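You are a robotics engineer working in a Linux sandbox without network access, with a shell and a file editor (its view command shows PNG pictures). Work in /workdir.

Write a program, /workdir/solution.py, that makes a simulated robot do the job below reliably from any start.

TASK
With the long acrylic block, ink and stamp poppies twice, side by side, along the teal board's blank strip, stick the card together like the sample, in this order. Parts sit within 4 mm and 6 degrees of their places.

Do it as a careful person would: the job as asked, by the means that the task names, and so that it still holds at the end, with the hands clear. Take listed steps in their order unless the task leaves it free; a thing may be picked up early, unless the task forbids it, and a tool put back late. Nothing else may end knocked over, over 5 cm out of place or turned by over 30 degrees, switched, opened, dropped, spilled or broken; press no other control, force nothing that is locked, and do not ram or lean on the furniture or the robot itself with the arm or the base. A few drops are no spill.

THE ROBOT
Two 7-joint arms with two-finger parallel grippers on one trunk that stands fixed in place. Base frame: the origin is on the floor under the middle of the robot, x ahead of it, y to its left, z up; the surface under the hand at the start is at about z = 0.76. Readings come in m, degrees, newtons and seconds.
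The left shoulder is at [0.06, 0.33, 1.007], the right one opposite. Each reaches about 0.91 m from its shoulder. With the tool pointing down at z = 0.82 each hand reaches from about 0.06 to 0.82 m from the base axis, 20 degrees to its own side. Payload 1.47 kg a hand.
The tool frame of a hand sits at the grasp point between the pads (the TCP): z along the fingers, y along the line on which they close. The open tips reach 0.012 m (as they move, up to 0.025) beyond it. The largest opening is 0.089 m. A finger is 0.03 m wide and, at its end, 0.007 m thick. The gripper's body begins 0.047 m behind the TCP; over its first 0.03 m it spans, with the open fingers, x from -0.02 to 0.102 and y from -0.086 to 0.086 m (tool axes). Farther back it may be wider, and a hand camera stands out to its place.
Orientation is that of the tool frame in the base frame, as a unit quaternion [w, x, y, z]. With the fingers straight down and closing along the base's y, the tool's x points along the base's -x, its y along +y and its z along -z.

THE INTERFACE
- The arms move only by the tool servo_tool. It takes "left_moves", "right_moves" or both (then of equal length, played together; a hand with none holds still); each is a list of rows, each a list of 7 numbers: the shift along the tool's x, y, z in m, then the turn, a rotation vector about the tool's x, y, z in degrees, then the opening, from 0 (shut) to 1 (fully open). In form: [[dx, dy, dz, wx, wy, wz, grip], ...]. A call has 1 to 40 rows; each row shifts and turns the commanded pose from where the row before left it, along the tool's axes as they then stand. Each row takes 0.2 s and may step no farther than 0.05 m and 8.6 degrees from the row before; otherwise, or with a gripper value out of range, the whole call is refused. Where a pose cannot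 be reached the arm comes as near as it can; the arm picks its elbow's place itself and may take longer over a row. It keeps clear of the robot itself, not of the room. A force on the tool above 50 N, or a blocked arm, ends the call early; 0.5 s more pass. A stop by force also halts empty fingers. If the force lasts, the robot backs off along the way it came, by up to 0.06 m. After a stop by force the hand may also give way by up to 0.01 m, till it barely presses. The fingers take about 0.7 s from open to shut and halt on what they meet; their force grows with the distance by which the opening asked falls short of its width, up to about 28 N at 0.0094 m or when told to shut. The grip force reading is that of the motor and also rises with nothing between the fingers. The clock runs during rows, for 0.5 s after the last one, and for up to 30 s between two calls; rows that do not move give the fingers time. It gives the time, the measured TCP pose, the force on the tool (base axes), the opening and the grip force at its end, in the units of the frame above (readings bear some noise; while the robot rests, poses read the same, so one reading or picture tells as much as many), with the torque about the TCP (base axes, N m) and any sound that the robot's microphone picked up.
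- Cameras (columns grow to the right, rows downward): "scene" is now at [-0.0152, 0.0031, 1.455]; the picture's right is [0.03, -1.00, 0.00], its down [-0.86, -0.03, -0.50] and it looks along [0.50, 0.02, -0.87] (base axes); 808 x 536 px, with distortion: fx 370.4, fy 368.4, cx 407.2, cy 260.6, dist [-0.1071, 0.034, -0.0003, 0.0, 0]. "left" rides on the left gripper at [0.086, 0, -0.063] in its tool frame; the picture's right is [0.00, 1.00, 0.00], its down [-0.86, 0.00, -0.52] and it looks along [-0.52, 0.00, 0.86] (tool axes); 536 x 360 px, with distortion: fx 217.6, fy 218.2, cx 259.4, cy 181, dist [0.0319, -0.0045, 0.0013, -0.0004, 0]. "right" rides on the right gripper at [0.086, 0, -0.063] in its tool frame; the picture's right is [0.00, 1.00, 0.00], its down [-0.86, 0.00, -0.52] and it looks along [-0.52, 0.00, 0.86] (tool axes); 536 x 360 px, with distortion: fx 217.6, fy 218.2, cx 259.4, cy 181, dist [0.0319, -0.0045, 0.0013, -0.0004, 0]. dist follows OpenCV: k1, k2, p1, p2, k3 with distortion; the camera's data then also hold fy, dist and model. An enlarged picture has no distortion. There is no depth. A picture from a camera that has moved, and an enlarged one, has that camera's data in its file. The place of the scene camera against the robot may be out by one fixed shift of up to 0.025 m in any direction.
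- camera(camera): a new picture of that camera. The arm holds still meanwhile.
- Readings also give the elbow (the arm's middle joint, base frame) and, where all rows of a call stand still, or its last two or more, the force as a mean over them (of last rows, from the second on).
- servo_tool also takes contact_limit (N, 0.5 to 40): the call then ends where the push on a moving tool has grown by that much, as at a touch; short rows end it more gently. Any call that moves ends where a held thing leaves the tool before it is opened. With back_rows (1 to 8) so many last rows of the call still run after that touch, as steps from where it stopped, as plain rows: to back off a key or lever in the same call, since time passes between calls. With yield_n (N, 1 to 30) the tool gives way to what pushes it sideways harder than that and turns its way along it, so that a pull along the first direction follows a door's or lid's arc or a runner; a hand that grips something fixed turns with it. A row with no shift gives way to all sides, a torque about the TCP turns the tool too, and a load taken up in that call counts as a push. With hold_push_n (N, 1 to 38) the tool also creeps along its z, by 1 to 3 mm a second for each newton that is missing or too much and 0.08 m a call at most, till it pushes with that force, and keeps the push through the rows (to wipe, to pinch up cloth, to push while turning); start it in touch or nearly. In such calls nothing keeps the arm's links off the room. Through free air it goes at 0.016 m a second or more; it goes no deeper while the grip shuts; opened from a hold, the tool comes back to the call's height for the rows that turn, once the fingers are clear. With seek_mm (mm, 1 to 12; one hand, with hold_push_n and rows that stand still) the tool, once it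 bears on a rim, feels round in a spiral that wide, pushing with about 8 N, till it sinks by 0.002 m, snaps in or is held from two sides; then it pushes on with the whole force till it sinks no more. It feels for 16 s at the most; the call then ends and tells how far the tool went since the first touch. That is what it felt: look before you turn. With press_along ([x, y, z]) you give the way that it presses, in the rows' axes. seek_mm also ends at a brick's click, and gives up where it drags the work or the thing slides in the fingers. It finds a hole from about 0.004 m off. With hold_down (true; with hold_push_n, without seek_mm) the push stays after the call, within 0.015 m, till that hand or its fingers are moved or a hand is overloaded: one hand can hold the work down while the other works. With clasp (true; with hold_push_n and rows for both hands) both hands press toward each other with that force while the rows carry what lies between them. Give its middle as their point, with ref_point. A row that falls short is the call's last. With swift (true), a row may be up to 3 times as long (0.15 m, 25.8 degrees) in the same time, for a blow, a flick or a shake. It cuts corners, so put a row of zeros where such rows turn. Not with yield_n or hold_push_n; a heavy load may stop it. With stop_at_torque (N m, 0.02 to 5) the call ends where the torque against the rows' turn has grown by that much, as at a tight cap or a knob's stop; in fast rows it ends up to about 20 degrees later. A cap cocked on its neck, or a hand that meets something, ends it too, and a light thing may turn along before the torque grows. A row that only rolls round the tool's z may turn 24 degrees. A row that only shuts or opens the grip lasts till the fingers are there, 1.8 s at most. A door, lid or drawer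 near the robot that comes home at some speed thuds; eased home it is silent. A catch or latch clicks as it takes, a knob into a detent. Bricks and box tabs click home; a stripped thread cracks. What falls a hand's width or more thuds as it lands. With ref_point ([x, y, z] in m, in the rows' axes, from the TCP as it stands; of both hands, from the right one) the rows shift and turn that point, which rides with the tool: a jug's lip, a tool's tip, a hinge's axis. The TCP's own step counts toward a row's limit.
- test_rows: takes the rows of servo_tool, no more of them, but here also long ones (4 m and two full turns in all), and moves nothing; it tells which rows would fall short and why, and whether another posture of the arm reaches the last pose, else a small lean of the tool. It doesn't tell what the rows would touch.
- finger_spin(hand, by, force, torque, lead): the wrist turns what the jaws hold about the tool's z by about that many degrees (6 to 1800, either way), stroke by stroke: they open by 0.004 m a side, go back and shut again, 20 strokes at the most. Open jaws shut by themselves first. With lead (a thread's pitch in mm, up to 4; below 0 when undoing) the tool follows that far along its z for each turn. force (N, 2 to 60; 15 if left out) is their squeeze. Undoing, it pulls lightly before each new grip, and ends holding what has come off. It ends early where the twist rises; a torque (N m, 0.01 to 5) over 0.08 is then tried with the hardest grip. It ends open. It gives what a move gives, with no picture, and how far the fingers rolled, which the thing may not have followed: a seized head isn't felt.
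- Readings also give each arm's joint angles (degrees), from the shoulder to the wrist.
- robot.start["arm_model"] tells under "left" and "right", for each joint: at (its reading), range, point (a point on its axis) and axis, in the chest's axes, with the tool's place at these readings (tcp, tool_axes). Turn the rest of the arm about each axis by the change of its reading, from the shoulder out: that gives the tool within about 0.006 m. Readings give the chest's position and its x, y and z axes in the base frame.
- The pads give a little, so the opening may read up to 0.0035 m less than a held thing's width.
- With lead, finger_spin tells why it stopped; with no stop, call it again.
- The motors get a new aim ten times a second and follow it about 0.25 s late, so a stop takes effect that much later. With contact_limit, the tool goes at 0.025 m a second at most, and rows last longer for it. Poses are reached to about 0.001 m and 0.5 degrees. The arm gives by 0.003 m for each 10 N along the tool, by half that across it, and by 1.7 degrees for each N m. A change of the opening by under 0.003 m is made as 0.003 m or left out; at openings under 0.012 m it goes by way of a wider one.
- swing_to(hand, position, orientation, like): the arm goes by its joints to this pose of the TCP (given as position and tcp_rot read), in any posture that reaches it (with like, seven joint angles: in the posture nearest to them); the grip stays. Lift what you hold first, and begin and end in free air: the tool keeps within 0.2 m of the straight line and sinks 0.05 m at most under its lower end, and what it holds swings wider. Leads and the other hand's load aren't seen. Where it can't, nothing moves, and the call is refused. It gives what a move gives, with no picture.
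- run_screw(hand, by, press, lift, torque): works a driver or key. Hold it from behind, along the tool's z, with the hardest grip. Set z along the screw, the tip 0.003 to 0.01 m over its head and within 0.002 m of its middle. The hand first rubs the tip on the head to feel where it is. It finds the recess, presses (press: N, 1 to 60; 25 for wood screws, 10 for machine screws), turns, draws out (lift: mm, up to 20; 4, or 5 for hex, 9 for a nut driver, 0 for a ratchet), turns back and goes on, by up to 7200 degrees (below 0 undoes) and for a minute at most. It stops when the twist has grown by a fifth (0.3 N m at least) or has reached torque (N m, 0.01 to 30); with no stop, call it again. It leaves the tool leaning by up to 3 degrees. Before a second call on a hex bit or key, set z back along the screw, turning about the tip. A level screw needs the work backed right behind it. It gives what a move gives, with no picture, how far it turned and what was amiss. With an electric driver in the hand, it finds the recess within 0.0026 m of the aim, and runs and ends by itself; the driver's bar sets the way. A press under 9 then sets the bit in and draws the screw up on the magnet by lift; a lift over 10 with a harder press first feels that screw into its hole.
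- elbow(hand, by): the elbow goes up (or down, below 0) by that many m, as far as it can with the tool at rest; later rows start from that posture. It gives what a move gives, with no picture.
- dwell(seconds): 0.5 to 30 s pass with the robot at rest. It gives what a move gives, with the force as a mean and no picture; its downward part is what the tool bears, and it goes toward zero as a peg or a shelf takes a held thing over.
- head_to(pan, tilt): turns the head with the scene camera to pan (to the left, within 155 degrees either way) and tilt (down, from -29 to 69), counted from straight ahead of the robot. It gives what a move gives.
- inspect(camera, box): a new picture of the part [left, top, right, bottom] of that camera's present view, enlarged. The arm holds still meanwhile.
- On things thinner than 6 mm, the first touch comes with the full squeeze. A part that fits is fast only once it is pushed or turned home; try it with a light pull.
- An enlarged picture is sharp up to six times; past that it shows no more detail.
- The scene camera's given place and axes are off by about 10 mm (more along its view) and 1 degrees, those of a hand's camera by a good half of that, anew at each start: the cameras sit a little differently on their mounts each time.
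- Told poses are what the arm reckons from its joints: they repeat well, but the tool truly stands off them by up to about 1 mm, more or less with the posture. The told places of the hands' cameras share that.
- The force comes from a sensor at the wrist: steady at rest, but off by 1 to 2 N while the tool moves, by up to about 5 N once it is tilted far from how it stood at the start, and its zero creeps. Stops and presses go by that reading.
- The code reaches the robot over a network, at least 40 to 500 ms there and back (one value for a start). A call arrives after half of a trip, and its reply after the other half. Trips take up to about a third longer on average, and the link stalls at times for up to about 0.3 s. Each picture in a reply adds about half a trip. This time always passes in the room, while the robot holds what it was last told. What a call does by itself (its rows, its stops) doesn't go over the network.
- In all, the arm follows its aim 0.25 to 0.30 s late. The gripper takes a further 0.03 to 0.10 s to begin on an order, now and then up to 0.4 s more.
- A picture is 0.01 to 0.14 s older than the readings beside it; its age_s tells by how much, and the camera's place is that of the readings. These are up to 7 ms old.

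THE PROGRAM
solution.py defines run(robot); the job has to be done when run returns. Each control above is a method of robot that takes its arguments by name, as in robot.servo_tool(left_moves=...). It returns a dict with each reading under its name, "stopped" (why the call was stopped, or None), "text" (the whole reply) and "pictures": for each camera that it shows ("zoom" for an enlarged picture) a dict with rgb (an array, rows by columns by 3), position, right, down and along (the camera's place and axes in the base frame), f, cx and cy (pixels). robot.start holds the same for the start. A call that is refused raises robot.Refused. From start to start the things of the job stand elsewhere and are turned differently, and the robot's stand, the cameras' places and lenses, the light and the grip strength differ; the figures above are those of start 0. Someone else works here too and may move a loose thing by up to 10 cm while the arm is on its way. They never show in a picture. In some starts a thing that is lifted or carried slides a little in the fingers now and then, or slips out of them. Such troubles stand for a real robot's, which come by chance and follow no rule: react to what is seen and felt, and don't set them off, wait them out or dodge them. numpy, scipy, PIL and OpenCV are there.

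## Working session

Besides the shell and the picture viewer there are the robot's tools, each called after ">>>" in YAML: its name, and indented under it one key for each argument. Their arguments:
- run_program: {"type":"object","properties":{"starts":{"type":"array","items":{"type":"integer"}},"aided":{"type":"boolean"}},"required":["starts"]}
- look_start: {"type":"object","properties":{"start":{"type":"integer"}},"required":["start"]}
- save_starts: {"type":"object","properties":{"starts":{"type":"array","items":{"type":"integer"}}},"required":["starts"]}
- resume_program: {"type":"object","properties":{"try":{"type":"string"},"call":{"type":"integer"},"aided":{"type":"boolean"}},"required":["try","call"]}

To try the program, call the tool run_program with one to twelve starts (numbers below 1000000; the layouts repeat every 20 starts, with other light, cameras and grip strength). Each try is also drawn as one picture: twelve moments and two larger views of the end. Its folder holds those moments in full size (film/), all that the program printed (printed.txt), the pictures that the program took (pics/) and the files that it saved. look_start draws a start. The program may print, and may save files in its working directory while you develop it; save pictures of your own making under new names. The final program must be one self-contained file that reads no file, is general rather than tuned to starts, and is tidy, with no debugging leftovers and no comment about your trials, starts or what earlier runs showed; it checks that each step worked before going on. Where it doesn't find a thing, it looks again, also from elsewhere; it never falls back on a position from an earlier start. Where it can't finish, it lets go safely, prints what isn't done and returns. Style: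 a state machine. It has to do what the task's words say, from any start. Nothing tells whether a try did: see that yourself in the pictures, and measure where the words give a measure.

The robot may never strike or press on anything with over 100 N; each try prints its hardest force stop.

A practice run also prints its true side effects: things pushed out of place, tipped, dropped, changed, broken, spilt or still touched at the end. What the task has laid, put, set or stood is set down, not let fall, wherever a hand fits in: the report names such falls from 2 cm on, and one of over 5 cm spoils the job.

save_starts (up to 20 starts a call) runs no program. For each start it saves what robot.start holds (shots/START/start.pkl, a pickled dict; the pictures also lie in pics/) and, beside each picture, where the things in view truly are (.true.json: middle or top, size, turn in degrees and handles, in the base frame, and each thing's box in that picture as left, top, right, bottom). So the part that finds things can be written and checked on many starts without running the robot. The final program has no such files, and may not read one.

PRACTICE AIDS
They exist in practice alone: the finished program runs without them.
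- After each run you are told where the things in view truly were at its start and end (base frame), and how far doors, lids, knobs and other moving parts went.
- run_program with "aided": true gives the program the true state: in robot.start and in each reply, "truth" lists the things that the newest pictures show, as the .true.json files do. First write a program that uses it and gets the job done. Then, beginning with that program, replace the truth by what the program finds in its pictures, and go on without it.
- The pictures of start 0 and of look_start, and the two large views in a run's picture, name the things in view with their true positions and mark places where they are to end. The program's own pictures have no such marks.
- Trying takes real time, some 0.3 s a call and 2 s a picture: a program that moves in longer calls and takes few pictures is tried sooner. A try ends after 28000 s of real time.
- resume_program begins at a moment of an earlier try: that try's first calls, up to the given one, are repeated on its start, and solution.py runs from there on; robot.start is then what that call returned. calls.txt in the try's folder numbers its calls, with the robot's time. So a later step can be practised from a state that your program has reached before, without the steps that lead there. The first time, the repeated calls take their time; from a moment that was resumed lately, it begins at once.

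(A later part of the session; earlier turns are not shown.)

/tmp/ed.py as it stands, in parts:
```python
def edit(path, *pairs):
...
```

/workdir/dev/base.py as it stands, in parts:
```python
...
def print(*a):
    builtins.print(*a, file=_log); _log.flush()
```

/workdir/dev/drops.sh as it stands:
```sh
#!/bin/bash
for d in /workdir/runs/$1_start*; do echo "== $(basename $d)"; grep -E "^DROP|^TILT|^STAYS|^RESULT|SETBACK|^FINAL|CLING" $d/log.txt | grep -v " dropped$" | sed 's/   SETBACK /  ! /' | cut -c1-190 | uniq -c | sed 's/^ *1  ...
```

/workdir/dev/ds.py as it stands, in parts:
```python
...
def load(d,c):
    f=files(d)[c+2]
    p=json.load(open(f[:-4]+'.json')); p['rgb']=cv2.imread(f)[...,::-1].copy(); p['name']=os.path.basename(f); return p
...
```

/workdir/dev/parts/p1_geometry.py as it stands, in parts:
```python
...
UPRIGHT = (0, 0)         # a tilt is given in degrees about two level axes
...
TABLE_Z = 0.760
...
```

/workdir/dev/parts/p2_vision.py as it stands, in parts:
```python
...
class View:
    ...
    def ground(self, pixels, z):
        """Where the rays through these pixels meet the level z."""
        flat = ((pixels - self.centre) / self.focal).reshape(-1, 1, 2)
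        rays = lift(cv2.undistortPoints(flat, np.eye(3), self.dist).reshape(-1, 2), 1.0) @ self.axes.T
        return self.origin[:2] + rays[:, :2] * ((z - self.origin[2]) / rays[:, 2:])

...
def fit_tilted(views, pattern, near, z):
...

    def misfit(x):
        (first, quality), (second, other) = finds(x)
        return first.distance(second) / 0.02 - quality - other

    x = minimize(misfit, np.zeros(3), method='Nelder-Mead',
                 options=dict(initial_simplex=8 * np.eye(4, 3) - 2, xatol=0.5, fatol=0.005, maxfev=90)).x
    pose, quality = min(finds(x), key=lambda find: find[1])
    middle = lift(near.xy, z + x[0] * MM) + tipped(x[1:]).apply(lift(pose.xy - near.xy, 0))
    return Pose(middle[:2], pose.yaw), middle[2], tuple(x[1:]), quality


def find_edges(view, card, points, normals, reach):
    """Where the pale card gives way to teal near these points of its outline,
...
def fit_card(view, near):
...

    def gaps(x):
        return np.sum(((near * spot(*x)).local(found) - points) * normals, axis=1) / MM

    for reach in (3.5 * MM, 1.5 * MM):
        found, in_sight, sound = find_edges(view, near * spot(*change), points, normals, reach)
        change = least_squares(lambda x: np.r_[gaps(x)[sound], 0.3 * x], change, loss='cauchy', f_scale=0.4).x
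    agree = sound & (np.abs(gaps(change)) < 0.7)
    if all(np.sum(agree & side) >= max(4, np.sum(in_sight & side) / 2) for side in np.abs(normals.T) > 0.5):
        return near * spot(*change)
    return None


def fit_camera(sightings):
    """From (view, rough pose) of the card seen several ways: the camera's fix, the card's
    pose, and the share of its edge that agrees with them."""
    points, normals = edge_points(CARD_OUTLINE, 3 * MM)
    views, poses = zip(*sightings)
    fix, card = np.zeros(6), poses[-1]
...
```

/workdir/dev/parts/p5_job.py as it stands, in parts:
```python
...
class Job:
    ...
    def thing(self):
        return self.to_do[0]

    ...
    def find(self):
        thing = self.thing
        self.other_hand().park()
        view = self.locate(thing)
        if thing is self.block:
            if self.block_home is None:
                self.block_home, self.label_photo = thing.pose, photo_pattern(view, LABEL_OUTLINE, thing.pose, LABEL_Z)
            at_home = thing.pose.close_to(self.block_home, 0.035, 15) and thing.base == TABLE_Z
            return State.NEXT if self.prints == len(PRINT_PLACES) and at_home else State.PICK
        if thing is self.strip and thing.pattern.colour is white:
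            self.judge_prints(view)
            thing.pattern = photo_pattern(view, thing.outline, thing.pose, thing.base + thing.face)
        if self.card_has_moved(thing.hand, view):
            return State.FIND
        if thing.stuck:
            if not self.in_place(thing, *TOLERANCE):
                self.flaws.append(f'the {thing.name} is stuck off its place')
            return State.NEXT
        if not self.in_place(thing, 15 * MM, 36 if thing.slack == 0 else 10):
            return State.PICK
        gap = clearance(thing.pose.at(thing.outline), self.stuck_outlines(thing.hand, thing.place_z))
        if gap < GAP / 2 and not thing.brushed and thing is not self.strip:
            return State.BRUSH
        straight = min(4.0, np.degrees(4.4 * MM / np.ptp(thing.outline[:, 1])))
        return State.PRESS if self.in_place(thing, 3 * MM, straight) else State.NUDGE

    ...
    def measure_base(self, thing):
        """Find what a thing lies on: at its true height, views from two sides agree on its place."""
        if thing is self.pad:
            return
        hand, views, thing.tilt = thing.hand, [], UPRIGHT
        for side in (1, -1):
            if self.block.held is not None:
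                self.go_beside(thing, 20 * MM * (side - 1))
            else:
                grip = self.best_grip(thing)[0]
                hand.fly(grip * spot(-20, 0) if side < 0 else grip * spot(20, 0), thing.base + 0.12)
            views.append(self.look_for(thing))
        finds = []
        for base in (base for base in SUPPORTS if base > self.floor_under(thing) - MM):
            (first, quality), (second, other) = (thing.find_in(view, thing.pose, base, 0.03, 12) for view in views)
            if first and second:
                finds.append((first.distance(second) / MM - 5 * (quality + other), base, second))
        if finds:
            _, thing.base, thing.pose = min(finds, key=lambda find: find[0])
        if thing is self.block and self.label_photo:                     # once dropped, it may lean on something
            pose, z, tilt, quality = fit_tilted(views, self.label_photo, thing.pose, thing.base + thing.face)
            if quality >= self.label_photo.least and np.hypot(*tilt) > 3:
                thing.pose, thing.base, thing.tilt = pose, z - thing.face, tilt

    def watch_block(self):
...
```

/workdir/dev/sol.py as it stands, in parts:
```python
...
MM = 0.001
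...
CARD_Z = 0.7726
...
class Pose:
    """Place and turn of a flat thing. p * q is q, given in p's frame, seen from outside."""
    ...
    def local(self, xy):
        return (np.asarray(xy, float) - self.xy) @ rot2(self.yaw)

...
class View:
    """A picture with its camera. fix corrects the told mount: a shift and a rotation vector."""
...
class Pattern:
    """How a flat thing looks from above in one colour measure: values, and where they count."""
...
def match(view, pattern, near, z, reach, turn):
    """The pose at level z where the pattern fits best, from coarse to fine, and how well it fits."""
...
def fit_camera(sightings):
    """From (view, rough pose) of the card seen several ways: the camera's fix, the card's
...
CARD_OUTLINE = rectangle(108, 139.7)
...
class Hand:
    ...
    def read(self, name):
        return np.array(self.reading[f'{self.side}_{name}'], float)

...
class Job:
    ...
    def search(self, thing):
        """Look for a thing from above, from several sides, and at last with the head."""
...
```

```bash
cd /workdir && cp dev/cand_v96.py solution.py; dev/drops.sh 098
```

```text
== 098_start100
RESULT taken picks 1 held (-2.6,1.1,97.6) hang 25.9 gap 62.4 (510, -302, 811, 168, 0)
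DROP card (9.4,-414.7,0.1) pad (29.6,-1.7,-0.0) [([418, -323, 780], -86, 20)]
TILT (413.3,-326.6,17.8) z 773.9 tilt [-4.3, 19.3] q 0.91 from (421.1,-320.2,20.3) 779.0
RESULT taken picks 2 held (2.3,1.3,97.6) hang 33.9 gap 62.4 (416, -324, 811, -78, 2)
DROP card (36.3,-408.7,10.2) pad (56.6,4.2,10.1) [([412, -324, 777], -79, 13)]
TILT (414.8,-323.6,24.2) z 769.5 tilt [-2.4, 12.9] q 0.90 from (416.0,-326.3,25.0) 764.0
RESULT taken picks 2 held (-2.1,0.8,98.8) hang 31.4 gap 61.6 (411, -322, 811, -70, 3)
DROP card (-30.9,-414.6,9.8) pad (13.5,-3.6,-1.4) [([360, -348, 790], -76, 0)]
TILT (364.8,-347.5,28.0) z 782.1 tilt [-0.3, 0.1] q 0.91 from (364.6,-347.1,28.0) 782.8
RESULT taken picks 2 held (-0.5,0.6,98.4) hang 27.4 gap 62.0 (359, -348, 810, -67, 0)
RESULT taken picks 3 held (2.0,0.5,97.6) hang 26.9 gap 62.4 (348, -349, 813, -62, 0)
RESULT block done, prints 2 stampings 2
FINAL card [0.295, 0.06, 0.772] -90.0 | blastr -22,-172,0,z8 | redbor 22,-172,0,z8 | redbor 64,-172,0,z8 | greban 148,128,0,z8 | redpop 88,219,0,z8 | orapop 88,178,0,z8 | blacen 24,219,0,z9 
== 098_start101
RESULT taken picks 1 held (0.3,0.0,90.1) hang 26.6 gap 59.2 (522, -349, 811, -148, 0)
DROP card (75.2,-336.4,-7.8) pad (25.0,3.4,2.6) [([385, -326, 781], -100, 27)]
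TILT (380.7,-326.8,-9.3) z 774.2 tilt [4.4, 26.7] q 0.85 from (380.9,-327.3,-7.0) 775.0
RESULT taken picks 2 held (0.7,-0.7,90.1) hang 29.8 gap 58.9 (381, -325, 815, -100, 0)
DROP card (61.0,-335.3,-8.3) pad (16.3,1.6,1.5) [([355, -325, 790], -100, 0)]
TILT (354.1,-325.8,-9.2) z 781.3 tilt [-0.9, 0.1] q 0.96 from (353.8,-327.2,-9.1) 779.0
RESULT taken picks 2 held (-1.5,-0.3,90.0) hang 23.4 gap 59.2 (354, -325, 814, -100, 0)
DROP card (83.7,-336.6,-5.9) pad (41.0,5.2,4.5) [([369, -331, 786], -116, 25)]
TILT (364.6,-331.8,-27.3) z 778.1 tilt [6.6, 26.5] q 0.88 from (364.3,-331.6,-22.5) 779.0
RESULT taken picks 2 held (1.0,-0.3,88.8) hang 30.0 gap 60.0 (365, -331, 816, -119, 2)
RESULT taken picks 3 held (0.4,-0.7,89.9) hang 26.7 gap 59.2 (337, -323, 790, -105, 1)
RESULT taken picks 4 held (0.3,-0.4,90.0) hang 27.3 gap 59.2 (339, -322, 790, -105, 0)
RESULT block done, prints 2 stampings 2
FINAL card [0.295, 0.01, 0.772] -90.0 | blastr -22,-172,0,z8 | redbor 22,-172,0,z8 | redbor 64,-172,0,z8 | greban 148,128,0,z8 | redpop 88,219,0,z8 | orapop 88,178,0,z8 | blacen 24,219,0,z9 
== 098_start102
RESULT taken picks 1 held (-0.3,-0.0,269.9) hang 26.5 gap 58.8 (487, -390, 812, -11, 1)
DROP card (52.8,-214.6,-1.2) pad (12.6,144.6,3.5) [([344, -252, 789], -90, 16)]
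TILT (345.9,-252.3,-0.3) z 783.1 tilt [0.3, -15.8] q 0.94 from (345.9,-252.3,-1.0) 782.8
RESULT taken picks 2 held (0.7,-0.3,89.3) hang 34.6 gap 58.8 (346, -252, 807, -89, 1)
DROP card (46.5,-362.4,-5.4) pad (18.6,1.6,1.2) [([339, -405, 790], -96, 0)]
TILT (338.9,-405.6,-6.1) z 781.3 tilt [-0.7, 0.8] q 0.94 from (338.7,-404.5,-5.6) 782.8
RESULT taken picks 2 held (0.4,0.3,89.9) hang 26.3 gap 58.8 (338, -404, 810, -96, 0)
DROP card (60.2,-364.0,-4.5) pad (33.6,2.3,2.4) [([355, -407, 783], -97, 32)]
TILT (350.3,-406.7,-7.8) z 776.2 tilt [4.4, 31.3] q 0.90 from (351.4,-407.6,-4.9) 776.6
RESULT taken picks 2 held (-0.0,-0.3,89.7) hang 28.8 gap 59.2 (350, -407, 816, -98, 1)
RESULT block done, prints 2 stampings 2
FINAL card [0.295, -0.04, 0.772] -90.0 | blastr -22,-172,0,z8 | redbor 22,-172,0,z8 | redbor 64,-172,0,z8 | greban 148,128,0,z8 | redpop 88,219,0,z8 | orapop 88,178,0,z8 | blacen 24,219,0,z9
== 098_start103
RESULT taken picks 1 held (-0.8,0.9,270.4) hang 26.0 gap 58.8 (694, -150, 811, -21, 0)
DROP card (16.2,-234.4,0.0) pad (-56.1,147.3,3.9) [([463, -73, 793], -90, 0)]
TILT (462.8,-74.1,0.1) z 784.1 tilt [-0.6, 0.4] q 0.91 from (462.5,-74.9,0.1) 782.8
RESULT taken picks 2 held (-2.8,-0.0,90.1) hang 22.7 gap 58.8 (462, -74, 814, -90, 0)
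DROP card (244.8,-314.5,66.8) pad (177.3,82.7,70.7) [([693, -172, 772], -30, 0)]
TILT (692.7,-173.3,59.9) z 763.5 tilt [0.4, 0.0] q 0.92 from (693.1,-173.5,59.9) 764.0
RESULT block done, prints 2 stampings 2
FINAL card [0.445, 0.16, 0.772] -90.0 | blastr -22,-172,0,z8 | redbor 22,-172,0,z8 | redbor 65,-172,0,z8 | greban 148,128,0,z8 | redpop 88,219,0,z8 | orapop 88,178,0,z8 | blacen 24,219,0,z9 
== 098_start104
RESULT taken picks 1 held (0.4,1.0,-89.9) hang 25.7 gap 59.2 (491, -259, 810, 105, 0)
DROP card (63.6,-257.5,-358.1) pad (4.2,124.4,-362.2) [([360, -153, 787], -81, 15)]
TILT (361.1,-152.5,-350.5) z 780.0 tilt [14.9, 0.1] q 0.93 from (362.2,-154.2,-348.0) 782.8
RESULT taken picks 2 held (-0.4,1.0,-270.0) hang 31.4 gap 59.2 (361, -151, 813, -81, 1)
DROP card (90.7,-297.3,-353.6) pad (28.3,82.8,-357.7) [([388, -186, 788], -81, 2)]
TILT (389.2,-187.7,-350.1) z 779.6 tilt [1.0, -0.2] q 0.94 from (389.5,-187.6,-350.1) 779.0
RESULT taken picks 2 held (0.4,1.1,-270.1) hang 25.8 gap 59.5 (389, -186, 812, -80, 1)
DROP card (108.4,-395.4,-357.1) pad (39.0,-5.6,-362.2) [([414, -288, 781], -93, 25)]
TILT (411.5,-289.1,-361.9) z 774.2 tilt [-0.8, 24.9] q 0.92 from (412.2,-289.5,-358.6) 775.0
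! pick stopped in row 2 (right hand): the held thing left the tool; the commanded pose is now the measured one
! recover the acrylic block slipped out
TILT (405.2,-289.9,-360.9) z 774.4 tilt [-1.1, 26.4] q 0.89 from (405.4,-290.2,-356.7) 775.0
RESULT taken picks 3 held (-0.4,1.3,-269.9) hang 30.3 gap 59.2 (405, -288, 813, -91, 1)
RESULT taken picks 4 held (-0.4,0.7,-269.5) hang 25.8 gap 59.2 (367, -284, 812, -87, 0)
RESULT block done, prints 2 stampings 2
FINAL card [0.295, 0.11, 0.772] -90.0 | blastr -22,-172,0,z8 | redbor 22,-172,0,z8 | redbor 64,-172,0,z8 | greban 148,128,0,z8 | redpop 88,219,0,z8 | orapop 88,178,0,z8 | blacen 24,219,0,z9 
== 098_start105
RESULT taken picks 1 held (0.0,-0.7,-90.0) hang 26.4 gap 59.2 (676, -235, 811, 106, 0)
DROP card (137.1,-342.2,-363.5) pad (57.6,10.6,-354.1) [([583, -224, 776], -94, 9)]
TILT (580.7,-223.8,-363.0) z 767.5 tilt [0.6, 9.5] q 0.91 from (580.6,-226.2,-362.3) 764.0
RESULT taken picks 2 held (0.7,-1.3,-270.4) hang 32.0 gap 59.2 (581, -224, 811, -94, 1)
RESULT taken picks 3 held (-1.1,-1.0,-269.5) hang 25.8 gap 59.2 (524, -236, 810, -98, 1)
DROP card (103.9,-346.2,-365.0) pad (27.1,2.7,-357.5) [([579, -238, 789], -93, 90)]
8   ! recover the acrylic block is nowhere in sight
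FINAL card [0.445, 0.11, 0.772] -90.0 | blastr -22,-172,0,z8 | redbor 22,-172,0,z8 | redbor 65,-172,0,z8 | greban 148,128,0,z8 | redpop 88,219,0,z8 | orapop 88,178,0,z8 | blacen 24,219,0,z9 
== 098_start106
RESULT taken picks 1 held (-0.4,1.0,270.1) hang 25.2 gap 59.1 (498, -415, 811, -10, 0)
DROP card (95.6,-342.8,-3.8) pad (51.6,8.8,4.7) [([396, -327, 776], -101, 10)]
TILT (395.0,-328.2,-10.7) z 768.4 tilt [1.9, 10.3] q 0.93 from (394.3,-330.7,-10.0) 764.0
RESULT taken picks 2 held (0.0,1.0,89.5) hang 30.1 gap 59.1 (395, -327, 811, -101, 1)
DROP card (46.4,-282.2,-5.2) pad (-2.7,65.4,3.3) [([343, -270, 790], -94, 0)]
TILT (343.5,-272.0,-3.8) z 781.1 tilt [-1.4, 0.3] q 0.92 from (343.4,-272.9,-3.4) 779.0
RESULT taken picks 2 held (-2.2,0.4,90.0) hang 23.6 gap 59.1 (343, -270, 790, -94, 0)
DROP card (53.8,-348.3,-6.1) pad (15.8,0.9,1.1) [([348, -337, 790], -97, 0)]
TILT (348.2,-338.6,-6.9) z 780.6 tilt [-0.9, 0.6] q 0.93 from (347.8,-339.3,-6.4) 779.0
RESULT taken picks 2 held (-3.5,0.7,89.9) hang 23.3 gap 59.1 (348, -337, 815, -97, 0)
RESULT block done, prints 2 stampings 2
FINAL card [0.295, 0.01, 0.772] -90.0 | blastr -22,-172,0,z8 | redbor 22,-172,0,z8 | redbor 64,-172,0,z8 | greban 148,128,0,z8 | redpop 88,219,0,z8 | orapop 88,178,0,z8 | blacen 24,219,0,z9 
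== 098_start107
! pick stopped in row 2 (right hand): the held thing left the tool; the commanded pose is now the measured one
TILT (594.4,-326.6,-179.1) z 764.1 tilt [-0.5, 0.4] q 0.96 from (594.4,-326.6,-179.5) 764.0
RESULT taken picks 2 held (0.0,0.5,-89.9) hang 25.7 gap 59.3 (594, -325, 811, 90, 0)
DROP card (111.1,-334.5,-361.9) pad (50.5,7.1,-357.6) [([461, -274, 778], -96, 15)]
TILT (459.8,-276.3,-365.7) z 769.8 tilt [0.5, 14.4] q 0.96 from (459.5,-279.7,-365.2) 764.0
RESULT taken picks 2 held (-0.7,0.7,-269.5) hang 30.1 gap 59.3 (460, -274, 813, -96, 1)
DROP card (41.3,-205.9,-360.2) pad (-28.2,136.4,-355.3) [([387, -146, 793], -90, 0)]
TILT (388.0,-148.0,-360.1) z 785.9 tilt [0.2, 0.3] q 0.96 from (387.7,-148.5,-359.7) 785.2
RESULT taken picks 2 held (0.0,0.7,-269.5) hang 26.1 gap 59.3 (387, -146, 793, -90, 0)
! check_print stopped in row 5 (right hand): the held thing left the tool; the commanded pose is now the measured one
TILT (420.0,-190.4,-360.2) z 784.1 tilt [4.8, 0.5] q 0.95 from (420.0,-191.1,-359.8) 782.8
RESULT taken picks 3 held (-0.3,0.7,-269.6) hang 29.9 gap 59.3 (419, -187, 813, -91, 1)
DROP card (88.0,-292.0,-359.9) pad (21.9,53.5,-354.7) [([434, -232, 790], -89, 0)]
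TILT (435.2,-234.5,-358.4) z 781.8 tilt [-0.6, 0.9] q 0.95 from (435.4,-234.1,-358.8) 782.8
RESULT taken picks 2 held (-0.3,0.3,-269.5) hang 27.0 gap 59.3 (434, -232, 790, -89, 0)
RESULT block done, prints 2 stampings 2
FINAL card [0.345, 0.06, 0.772] -90.0 | blastr -21,-172,0,z8 | redbor 22,-172,0,z8 | redbor 65,-172,0,z8 | greban 148,128,0,z8 | redpop 88,219,0,z8 | orapop 88,178,0,z8 | blacen 24,219,0,z9 
```

```bash
cd /workdir && awk '/^FIND acrylic block/{p=1} p{print; n++} n>32{exit}' runs/098_start100/log.txt | grep -v "see acrylic block None" | cut -c1-160; grep -h "held (" runs/08[0-9]_*/log.txt runs/09[0-2]_*/log.txt | awk '$6>50 && $6<70 {print $6}' | sort -n | awk '{a[NR]=$1} END{print NR, a[1], a[int(NR/2)], a[int(NR*0.99)], a[NR]}'
```

```text
FIND acrylic block call 57 t 87.0 cpu 6
   pic 20 call 60
   pic 21 call 63
   see acrylic block (535.5,-310.7,-96.4) q 0.74 near (571.2,-222.1,-95.9) base 760.0 card (147.5,-419.6,-109.5)
   see acrylic block (535.7,-300.2,-95.9) q 0.60 near (571.2,-222.1,-95.9) base 772.6 card (150.1,-409.4,-109.0)
   see acrylic block (535.7,-294.6,-95.8) q 0.50 near (571.2,-222.1,-95.9) base 778.8 card (151.4,-403.9,-108.9)
   pic 22 call 65
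   pic 23 call 68
   see acrylic block (508.7,-302.8,-95.9) q 0.77 near (535.5,-310.7,-96.4) base 760.0 card (123.2,-405.8,-109.0)
   see acrylic block (509.1,-312.0,-95.9) q 0.69 near (535.5,-310.7,-96.4) base 760.0 card (121.5,-414.8,-109.1)
   see acrylic block (514.0,-303.5,-95.9) q 0.54 near (535.5,-310.7,-96.4) base 771.0 card (128.2,-407.6,-109.1)
   see acrylic block (516.4,-312.7,-95.4) q 0.50 near (535.5,-310.7,-96.4) base 771.0 card (128.5,-417.2,-108.6)
   see acrylic block (514.7,-303.5,-95.4) q 0.50 near (535.5,-310.7,-96.4) base 772.6 card (128.8,-407.9,-108.6)
   see acrylic block (517.3,-312.7,-94.9) q 0.46 near (535.5,-310.7,-96.4) base 772.6 card (129.3,-417.4,-108.1)
   pic 24 call 71
   see acrylic block (507.5,-301.8,-95.9) q 0.72 near (509.1,-312.0,-95.9) base 760.0 card (122.2,-404.6,-109.1)
   pic 25 call 74
   pic 26 call 77
   see acrylic block (509.8,-296.4,-95.9) q 0.76 near (507.5,-301.8,-95.9) base 760.0 card (125.8,-399.8,-109.1)
   see acrylic block (509.8,-305.4,-95.9) q 0.77 near (507.5,-301.8,-95.9) base 760.0 card (123.7,-408.6,-109.1)
   see acrylic block (513.0,-297.2,-96.0) q 0.54 near (507.5,-301.8,-95.9) base 771.0 card (128.7,-401.3,-109.1)
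   see acrylic block (515.8,-305.7,-95.5) q 0.54 near (507.5,-301.8,-95.9) base 771.0 card (129.4,-410.3,-108.7)
   see acrylic block (513.4,-297.1,-96.0) q 0.50 near (507.5,-301.8,-95.9) base 772.6 card (129.1,-401.3,-109.1)
   see acrylic block (516.5,-306.0,-95.4) q 0.49 near (507.5,-301.8,-95.9) base 772.6 card (130.0,-410.7,-108.6)
451 54.3 58.8 59.5 60.0
```

```bash
cd /workdir && sed -n 1,70p runs/098_start100/log.txt | grep -v "true " | cut -c1-170; grep -h "   cal " runs/09[0-8]_*/log.txt runs/089_*/log.txt | awk '{print $2, $3, $5, $7,$8,$9,$10,$11,$12}' | sort -u | tr -d '[]' | awk '{split($0,a,/[ ,]+/); m=0; for(i=9;i<=11;i++){v=a[i]<0?-a[i]:a[i]; if(v>m)m=v}; print m, $0}' | sort -n | tail -5
```

```text
SURVEY  call 0 t 0 cpu 0
   pic 1 call 5
   match teal (285.1,55.2,-0.1) rel (-164.9,55.2,-0.1) q 0.64
   pic 2 call 6
   pic 3 call 7
   see acrylic block (486.8,-286.6,-109.1) q 0.60 near (434.4,-315.1,-0.1) base 760.0 card (202.4,-341.4,-109.0)
   pic 4 call 8
   pic 5 call 9
   see ink pad (357.5,-303.3,0.6) q 0.83 near (434.4,-315.1,-0.1) base 760.0 card (73.1,-358.3,0.7)
CALIBRATE acrylic block call 9 t 7.0 cpu 2
   pic 6 call 11
   match pale (289.1,59.8,0.2) rel (4.0,4.6,0.3) q 0.75
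   touch True at [274.9, 60.8, 796.7] tip 771.4 low 777.9 F [-0.2, 0.2, 1.9]
   pic 7 call 17
   match pale (290.1,58.8,1.9) rel (1.0,-1.0,1.6) q 0.64
   pic 8 call 20
   match pale (289.7,59.3,-0.1) rel (0.6,-0.5,-0.3) q 0.72
   pic 9 call 23
   match pale (295.3,54.2,-0.1) rel (6.2,-5.6,-0.3) q 0.70
   pic 10 call 26
   match pale (294.7,65.4,-0.1) rel (5.6,5.6,-0.3) q 0.69
   cal left (294.9,59.9,0.3) level -1.2 fix [-4.6, 0.2, 7.8, 6.4, -3.4, -4.5]
   pic 11 call 31
   match pale (284.7,65.5,0.3) rel (-10.1,5.6,0.0) q 0.92
   touch True at [271.6, 64.7, 797.1] tip 771.8 low 777.9 F [-0.2, -0.3, 1.1]
   pic 12 call 37
   match pale (285.4,63.7,0.2) rel (0.6,-1.7,-0.1) q 0.92
   pic 13 call 40
   match pale (285.4,64.5,0.2) rel (0.6,-1.0,-0.1) q 0.92
   pic 14 call 43
   match pale (299.1,71.2,0.2) rel (14.4,5.6,-0.1) q 0.89
   pic 15 call 46
   match pale (289.5,49.6,0.2) rel (4.6,-15.9,-0.1) q 0.92
   cal right (296.5,64.3,13.1) level -0.8 fix [-8.0, 0.7, 3.9, -11.2, 117.1, -191.8]
   pic 16 call 49
   see ink pad None q 0.05 near (449.1,-268.0,13.9) base 760.0
   pic 17 call 52
   see ink pad (392.0,-332.7,12.6) q 0.87 near (449.1,-268.0,13.9) base 760.0 card (2.7,-408.4,-0.5)
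   pic 18 call 54
   see ink pad (370.3,-325.6,13.3) q 0.94 near (392.0,-332.7,12.6) base 760.0 card (-16.8,-396.5,0.1)
   pic 19 call 57
   see ink pad (371.8,-320.9,13.6) q 0.93 near (370.3,-325.6,13.3) base 760.0 card (-14.3,-392.3,0.4)
FIND acrylic block call 57 t 87.0 cpu 6
   pic 20 call 60
   see acrylic block None q 0.24 near (571.2,-222.1,-95.9) base 760.0
   pic 21 call 63
   see acrylic block (535.5,-310.7,-96.4) q 0.74 near (571.2,-222.1,-95.9) base 760.0 card (147.5,-419.6,-109.5)
   see acrylic block (535.7,-300.2,-95.9) q 0.60 near (571.2,-222.1,-95.9) base 772.6 card (150.1,-409.4,-109.0)
   see acrylic block (535.7,-294.6,-95.8) q 0.50 near (571.2,-222.1,-95.9) base 778.8 card (151.4,-403.9,-108.9)
   pic 22 call 65
   pic 23 call 68
   see acrylic block (508.7,-302.8,-95.9) q 0.77 near (535.5,-310.7,-96.4) base 760.0 card (123.2,-405.8,-109.0)
   see acrylic block (509.1,-312.0,-95.9) q 0.69 near (535.5,-310.7,-96.4) base 760.0 card (121.5,-414.8,-109.1)
   see acrylic block (514.0,-303.5,-95.9) q 0.54 near (535.5,-310.7,-96.4) base 771.0 card (128.2,-407.6,-109.1)
   see acrylic block (516.4,-312.7,-95.4) q 0.50 near (535.5,-310.7,-96.4) base 771.0 card (128.5,-417.2,-108.6)
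   see acrylic block (514.7,-303.5,-95.4) q 0.50 near (535.5,-310.7,-96.4) base 772.6 card (128.8,-407.9,-108.6)
   see acrylic block (517.3,-312.7,-94.9) q 0.46 near (535.5,-310.7,-96.4) base 772.6 card (129.3,-417.4,-108.1)
15.8 right (295.4,109.1,0.7) -0.7 2.0, -1.7, 0.9, 0.3, 15.8, 2.6
18.0 right (295.2,59.3,-0.9) -0.8 2.9, 2.7, 8.2, -5.4, 2.2, 18.0
20.5 right (344.8,-39.4,-0.6) -1.0 -3.0, 1.4, 1.4, 2.5, 0.2, 20.5
191.8 right (296.5,64.3,13.1) -0.8 -8.0, 0.7, 3.9, -11.2, 117.1, -191.8
208.8 left (446.7,154.1,-13.7) -0.9 15.1, 1.4, 9.1, -12.0, -134.0, 208.8
```

```bash
cd /workdir && grep "   cal " runs/*/log.txt | tr -d '[]()' | awk -F'[ ,:]+' '{print $1,$3,$6,$10,$11,$12,$13,$14,$15}' > /tmp/cals.txt; python3 - <<'EOF'
import numpy as np
rows=[l.split() for l in open('/tmp/cals.txt')]
seen={}
for r in rows:
    if len(r)==9: seen[tuple(r[1:])]=r
A=np.array([[float(v) for v in r[2:]] for r in seen.values()]); bad=np.abs(A[:,0])>3
print(len(A),[r[:3] for r,b in zip(seen.values(),bad) if b]); G=A[~bad]
print('std',G.std(0).round(2),'max',np.abs(G).max(0))
EOF
cat > /tmp/t_cal.py <<'EOF'
import sys; sys.path.insert(0,'/workdir/dev')
from ds import *
import sol
d='/workdir/runs/098_start100'
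pat=Pattern(pale, CARD_OUTLINE, 8 * MM, 0.5 * MM, least=0.45); s=[]
for i in (12,13,14,15):
    p=load(d,i); p['position']=np.array(p['position'])+(0,0,0.0008); v=View(p); s.append((v,match(v,pat,Pose((.2847,.0655),0.3),CARD_Z,0.05,10)[0]))
ls=sol.least_squares
def spy(*a,**k):
    r=ls(*a,**k); print(np.round(r.x[:8]*1000,1),round(r.x[8],2),r.nfev,round(r.cost,1)); return r
sol.least_squares=spy
print(sol.fit_camera(s)[2])
EOF
python3 /tmp/t_cal.py
```

```text
180 [['runs/092_start3/log.txt', 'left', '-13.7'], ['runs/098_start100/log.txt', 'right', '13.1']]
std [0.35 3.36 2.97 6.92 6.36 5.44 4.34] max [ 1.2  9.9  8.7 21.  15.3 15.8 23.5]
[  -9.4    0.9    4.   -10.9  125.7 -205.9  296.5   64.7] 14.08 47 4.4
[ -10.7    1.1    4.   -10.9  133.9 -219.4  296.5   65. ] 14.99 6 4.7
[  -7.7    0.7    3.9  -11.2  114.9 -188.2  296.4   64.3] 12.9 8 7.4
1.0015243902439024
```

```bash
cd /workdir/dev && cp sol.py /tmp/sol_old.py && PYTHONPATH=/workdir/dev python3 - <<'EOF'
from ed import edit
edit('parts/p2_vision.py',
("""        def misfit(x):
            pose = Pose(x[6:8], x[8])
            gaps = [np.sum((pose.local(View(picture, x[:6]).ground(pixels, CARD_Z)) - points[sound])
                           * normals[sound], axis=1) / MM for picture, pixels, sound in edges]
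            return np.concatenate(gaps + [x[:3] / 0.01, x[3:6] / 0.02])

        fit = least_squares(misfit, np.r_[fix, card.xy, card.yaw], loss='cauchy', f_scale=0.4,
                            x_scale=[1e-3] * 8 + [0.1])
        fix, card = fit.x[:6], Pose(fit.x[6:8], fit.x[8])
        poses = [card] * len(views)
    return fix, card, np.sum(np.abs(fit.fun) < 0.6) / (len(points) * len(views))
""", '''        def gaps(x):
            pose = Pose(x[6:8], x[8])
            return np.concatenate([np.sum((pose.local(View(picture, x[:6]).ground(pixels, CARD_Z)) - points[sound])
                                          * normals[sound], axis=1) / MM for picture, pixels, sound in edges])

        def misfit(x):
            """Stray edge points count for little; the told mount settles what the views leave open."""
            gap = gaps(x) / 0.4
            return np.r_[0.4 * np.sign(gap) * np.sqrt(np.log1p(gap ** 2)), x[:3] / 0.01, x[3:6] / 0.02]

        if len(edges) < 3:
            return fix, card, 0.0
        best = least_squares(misfit, np.r_[fix, card.xy, card.yaw], x_scale=[1e-3] * 8 + [0.1]).x
        fix, card = best[:6], Pose(best[6:8], best[8])
        poses = [card] * len(views)
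    return fix, card, np.sum(np.abs(gaps(best)) < 0.6) / (len(points) * len(views))
'''))
EOF
./build.sh final; cp cand_v96.py ../solution.py; nproc; cat > /tmp/t_cal2.py <<'EOF'
import os; os.environ['OMP_NUM_THREADS']='1'; os.environ['OPENBLAS_NUM_THREADS']='1'
import sys; sys.path[:0]=['/workdir/dev','/tmp']
from ds import *
import sol, sol_old, multiprocessing as mp, time
cv2.setNumThreads(1)
def one(job):
    d,side,idx,poses,level=job; s=[]
    for i,ps in zip(idx,poses):
        p=load(d,i); p['position']=np.array(p['position'])-(0,0,level); s.append((View(p),ps))
    o=sol_old.fit_camera(s); n=sol.fit_camera(s)
    return d[14:],side,o[1].yaw,n[1].yaw,np.linalg.norm(o[1].xy-n[1].xy)*1000,o[2],n[2],np.abs(o[0]-n[0]).max()*1000
jobs=[];seen=set()
for f in sorted(glob.glob('/workdir/runs/0[6-9]*/log.txt')):
    L=open(f).read().split('\n')
    for k,l in enumerate(L[:90]):
        m=re.match(r'   cal (\w+) \S+ level (\S+)',l)
        if m and l not in seen and os.path.isdir(f[:-8]+'/pics'):
            seen.add(l); B=[x for x in L[:k] if x.startswith(('   pic','   match pale'))][-8:]
            idx=[int(x.split()[1]) for x in B[0::2]]; ps=[[float(v) for v in re.search(r'\((.*?)\)',x).group(1).split(',')] for x in B[1::2]]
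            jobs.append((f[:-8],m.group(1),idx,[Pose((p[0]/1000,p[1]/1000),p[2]) for p in ps],float(m.group(2))/1000))
with mp.Pool() as P: R=P.map(one,jobs)
A=np.array([r[2:] for r in R]); bad=np.abs(A[:,0])>3
print(len(R),'old yaw rms',np.sqrt((A[~bad,0]**2).mean()),'new',np.sqrt((A[:,1]**2).mean()),np.abs(A[:,1]).max(),'xy diff',A[~bad,2].max(),'agree',A[:,3].min(),A[:,4].min(),'fix diff',A[~bad,5].max())
for r,b in zip(R,bad):
    if b: print(r)
EOF
time python3 /tmp/t_cal2.py
```

```text
1525 sol.py
2
108 old yaw rms 0.34943567024164296 new 0.3094594163116239 0.9251367599153055 xy diff 0.19998711359417373 agree 0.9435975609756098 0.9344512195121951 fix diff 12.44737487183896
('092_start3', 'left', -13.665039154006932, 0.16695069030660575, np.float64(4.760359755540938), np.float64(0.9664634146341463), np.float64(0.9573170731707317), np.float64(206.26753981749093))
('098_start100', 'right', 12.892161793106988, 0.7103253000397988, np.float64(4.433999704141855), np.float64(1.0015243902439024), np.float64(0.989329268292683), np.float64(181.51745500871644))
real	0m15.141s
user	0m22.360s
sys	0m0.637s
```

```bash
cd /workdir/dev && PYTHONPATH=/workdir/dev python3 - <<'EOF'
from ed import edit
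edit('parts/p5_job.py',
("""            if quality >= self.label_photo.least and np.hypot(*tilt) > 3:
                thing.pose, thing.base, thing.tilt = pose, z - thing.face, tilt
""", """            if quality >= self.label_photo.least:
                thing.pose, thing.base = pose, max(z - thing.face, TABLE_Z)
                thing.tilt = tilt if np.hypot(*tilt) > 3 else UPRIGHT
"""),
("and thing.base == TABLE_Z\n", "and thing.base < TABLE_Z + 3 * MM\n"))
EOF
cd /workdir; for f in runs/0[3-9]*/log.txt; do awk -v f=${f:5:14} '/^[A-Z_]+ .* call /{st=$1" "$2" "$3" "$4} /STOP.*left the tool/{ if (st !~ /^RECOVER/) print f, "|", st, "|", $5,$6}' $f; done | cut -c1-110; grep -l "left the tool" runs/074*/printed.txt runs/096*/printed.txt runs/068*/printed.txt; grep -n -A22 "STOP.*left the tool" runs/089_start67/log.txt | grep -v "see\|pic" | head -20 | cut -c1-150;  grep -B14 "STOP.*left the tool" runs/089_start67/log.txt | head -16 | cut -c1-150
```

```text
040_start0/log | INK acrylic block call | row 3
040_start4/log | PUT_BACK acrylic block call | row 15
056_start10/lo | PUT_BACK acrylic block call | row 1
056_start10/lo | FINISH red poppy call | row 1
056_start9/log | LAY strip call 218 | row 7
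067_start10/lo | LAY orange poppy's centre | row 4
071_start3/log | PICK lower border call | row 1
071_start3/log | PICK lower border call | row 1
071_start3/log | PICK lower border call | row 1
071_start3/log | PICK lower border call | row 1
071_start3/log | PICK red poppy call | row 1
071_start3/log | PICK red poppy call | row 1
071_start5/log | PICK banner call 1005 | row 1
071_start5/log | PICK banner call 1051 | row 1
071_start5/log | PICK banner call 1074 | row 1
071_start5/log | PICK banner call 1121 | row 1
075_start5/log | LAY red poppy's centre | row 3
075_start7/log | LAY banner call 640 | row 7
075_start7/log | LAY red poppy's centre | row 2
077_start1/log | PICK upper border call | row 1
077_start1/log | PICK banner call 1381 | row 1
077_start18/lo | PICK upper border call | row 1
077_start18/lo | PICK banner call 1678 | row 1
089_start67/lo | LAY red poppy's centre | row 6
091_start12/lo | LAY lower border call | row 2
091_start16/lo | LAY strip call 207 | row 4
091_start16/lo | LAY red poppy call | row 6
091_start4/log | LAY strip call 294 | row 5
091_start4/log | LAY strip call 318 | row 4
091_start9/log | PICK orange poppy call | row 2
092_start3/log | STAMP acrylic block call | row 8
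098_start104/l | PICK acrylic block call | row 2
098_start107/l | PICK acrylic block call | row 2
098_start107/l | CHECK_PRINT acrylic block call | row 5
runs/096_start72/printed.txt
runs/096_start73/printed.txt
runs/096_start74/printed.txt
runs/096_start78/printed.txt
657:   STOP 545 stopped in row 6 (left hand): the held thing left the tool; the commanded pose is now the measured one
658-      true black poppy centre: (377, 233, 773, -118, 180)
659-   SETBACK lay stopped in row 6 (left hand): the held thing left the tool; the commanded pose is now the measured one
660-RECOVER red poppy's centre call 545 t 861.7 cpu 46
--
923:   STOP 720 stopped in row 1 (left hand): the held thing left the tool; the commanded pose is now the measured one
924-      true black poppy centre: (297, 50, 799, -153, 81)
925-      true black poppy centre: (301, 8, 777, -90, 0)
926-   SETBACK recover stopped in row 1 (left hand): the held thing left the tool; the commanded pose is now the measured one
927-RECOVER red poppy's centre call 720 t 1109.8 cpu 56
928-      true black poppy centre: (297, 50, 909, -162, 83)
929-      true black poppy centre: (347, 243, 1049, -177, 98)
930-      true black poppy centre: (345, 494, 1049, 177, 106)
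931-      true black poppy centre: (297, 22, 907, 174, 107)
933-      true black poppy centre: (297, 23, 908, 168, 116)
937-      true black poppy centre: (337, -59, 908, 173, 104)
938-      true black poppy centre: (301, 8, 777, -90, 0)
940-      true black poppy centre: (337, -56, 908, 164, 121)
944-      true black poppy centre: (336, 114, 908, 159, 122)
   touch False at [324.5, 258.6, 804.0] tip 778.1 low 803.7 F [-0.1, -0.1, -0.2]
      true blank strip: (354, 59, 774, -90, 0)
      true red dotted border: (320, 59, 774, -91, 0)
      true red dotted border: (389, 59, 774, -90, 0)
      true orange paper poppy: (300, 7, 774, -93, 0)
      true black poppy centre: (325, 258, 781, -90, 0)
      true cream card base: (341, 59, 772, -90, 0)
      true sample card easel: (450, 60, 831, -90, 0)
   open 8.0 gap 11.6 gf 16.8 at [325.1, 258.6, 804.5] F [0.4, 0.1, 0.1]
   pic 117 call 543
   see red poppy's centre (323.7,258.2,-0.2) q 0.91 near (325.1,258.6,-0.2) base 778.8 card (-17.7,198.9,-0.0)
   held (-0.4,1.4,-90.0) hang 25.7 gap 11.6 gf 16.8
      true black poppy centre: (324, 258, 790, -90, 0)
LAY red poppy's centre call 544 t 859.5 cpu 46
   STOP 545 stopped in row 6 (left hand): the held thing left the tool; the commanded pose is now the measured one
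--
```

```bash
cd /workdir; ls; ls dev | head -100; wc -l dev/parts/*; cmp solution.py dev/cand_v96.py && echo same; cat dev/build.sh
```

```text
__pycache__
dev
pics
runs
shots
solution.py
start0
base.py
brief.sh
build.sh
cal10.py
cal_test.py
cam.py
cand_v96.py
cds.py
collect.py
core0.py
devopts.py
drops.sh
droptest.py
droptest2.py
droptest3.py
ds.py
ed.py
exp1.py
exp10.py
exp11.py
exp12.py
exp13.py
exp14.py
exp15.py
exp2.py
exp20.py
exp21.py
exp22.py
exp23.py
exp24.py
exp25.py
exp26.py
exp3.py
exp30.py
exp31.py
exp32.py
exp33.py
exp34.py
exp35.py
exp4.py
exp40.py
exp41.py
exp42.py
exp43.py
exp44.py
exp5.py
exp6.py
exp7.py
exp8.py
exp9.py
explib.py
final_v74.py
geo1.py
geo2.py
judge.py
keep_dev.py
laid.sh
lib2.py
log.txt
mkexp.sh
mkres.sh
mont.py
ortho.py
parts
parts_v29
parts_v44
parts_v56
parts_v68
parts_v74
parts_v77
parts_v94
parts_v96
pics.py
resume_parts.py
resume_probe.py
resume_tilt.py
resume_tilt2.py
sol.py
stats.py
stop_after.py
sum.sh
t2.py
t3.py
t4.py
t5.py
t6.py
t_vis.py
tilt.py
tilt_hook.py
vis.py
wrap.py
  122 dev/parts/p1_geometry.py
  277 dev/parts/p2_vision.py
  144 dev/parts/p3_things.py
  199 dev/parts/p4_hand.py
  784 dev/parts/p5_job.py
 1526 total
same
#!/bin/bash
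cd /workdir/dev
cat parts/p[1-5]_*.py > sol.py
if [ "$1" = final ]; then cp sol.py ../solution.py; else cat sol.py wrap.py > ../solution.py; fi
python3 -c "import sol" && wc -l sol.py
```

```bash
cd /workdir/dev/parts; cat p1_geometry.py
```

```text
"""Stamp two poppy prints on the blank strip, then stick the card together like the sample.

Flat things are described in their own frame: axis a points to the top of the finished
card, axis b to its left. Sizes in the drawings are in mm, everything else is in m,
degrees and N. The job itself is the state machine `Job` at the end of the file.
"""
from contextlib import suppress
from copy import copy
from dataclasses import dataclass, field
from enum import Enum, auto
from itertools import product

import cv2
import numpy as np
from scipy.optimize import least_squares, minimize
from scipy.spatial.transform import Rotation

MM = 0.001
UPRIGHT = (0, 0)         # a tilt is given in degrees about two level axes

# Heights in the base frame. Each hand ties its own readings to them by touching the card.
TABLE_Z = 0.760
LABEL_Z = 0.764          # back of the stamp, seen through the block
BOARD_Z = 0.771
CARD_Z = 0.7726
BRACKET_Z = 0.775        # the corners that hold the card on the board
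FELT_Z = 0.778
STAND_Z = 0.7788         # top of the little stands that hold the parts ready
EASEL_Z = 0.892
TRAVEL_Z = 0.94          # an empty hand clears the easel here
PAPER = 0.0024           # thickness of a part with its sticky foam


# ---------------------------------------------------------------- plane geometry

def rot2(degrees):
    c, s = np.cos(np.radians(degrees)), np.sin(np.radians(degrees))
    return np.array([[c, -s], [s, c]])


def wrap(degrees, period=360.0):
    return (degrees + period / 2) % period - period / 2


def lift(xy, z):
    xy = np.asarray(xy, float)
    return np.concatenate([xy, np.broadcast_to(z, xy.shape[:-1])[..., None]], axis=-1)


def tipped(tilt):
    return Rotation.from_rotvec(lift(tilt, 0), degrees=True)


def prism(outline, low, high):
    return np.vstack([lift(outline, low), lift(outline, high)])


def rectangle(a, b, centre=(0, 0)):
    return (np.array([[-a, -b], [a, -b], [a, b], [-a, b]]) / 2 + centre) * MM


def circle(radius, centre=(0, 0), degrees=np.arange(0, 360, 10)):
    turn = np.radians(degrees)
    return (radius * np.stack([np.cos(turn), np.sin(turn)], axis=1) + centre) * MM


def depth_in(outline, xy):
    """How far a point lies inside an outline; negative outside."""
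    return cv2.pointPolygonTest(np.float32(outline / MM), tuple(float(v) for v in xy / MM), True) * MM


def edge_points(outline, spacing):
    """Points along an anticlockwise outline, with their outward normals."""
    points, normals = [], []
    for p, q in zip(outline, np.roll(outline, -1, axis=0)):
        length = np.linalg.norm(q - p)
        if length > 0:
            count = max(1, int(length / spacing))
            points += [p + (q - p) * (i + 0.5) / count for i in range(count)]
            normals += [np.array([q[1] - p[1], p[0] - q[0]]) / length] * count
    return np.array(points), np.array(normals)


def clearance(outline, others):
    """The least gap between an outline and others; negative where they overlap."""
    points = np.vstack([outline, edge_points(outline, 2 * MM)[0]])
    return min((-depth_in(other, point) for other in others for point in points), default=1.0)


class Pose:
    """Place and turn of a flat thing. p * q is q, given in p's frame, seen from outside."""

    def __init__(self, xy=(0, 0), yaw=0.0):
        self.xy, self.yaw = np.array(xy, float), float(yaw)

    def at(self, local):
        return self.xy + np.asarray(local, float) @ rot2(self.yaw).T

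    def local(self, xy):
        return (np.asarray(xy, float) - self.xy) @ rot2(self.yaw)

    def inverse(self):
        return Pose(self.local((0, 0)), -self.yaw)

    def __mul__(self, other):
        return Pose(self.at(other.xy), self.yaw + other.yaw)

    def distance(self, other):
        return float(np.linalg.norm(self.xy - other.xy))

    def close_to(self, other, distance, degrees, period=360.0):
        return self.distance(other) <= distance and abs(wrap(self.yaw - other.yaw, period)) <= degrees

    def turned_towards(self, yaw, period):
        """The same pose of a symmetric thing, named by the turn that is nearest to yaw."""
        return Pose(self.xy, yaw + wrap(self.yaw - yaw, period))


def spot(a, b, yaw=0.0):
    return Pose((a * MM, b * MM), yaw)
```

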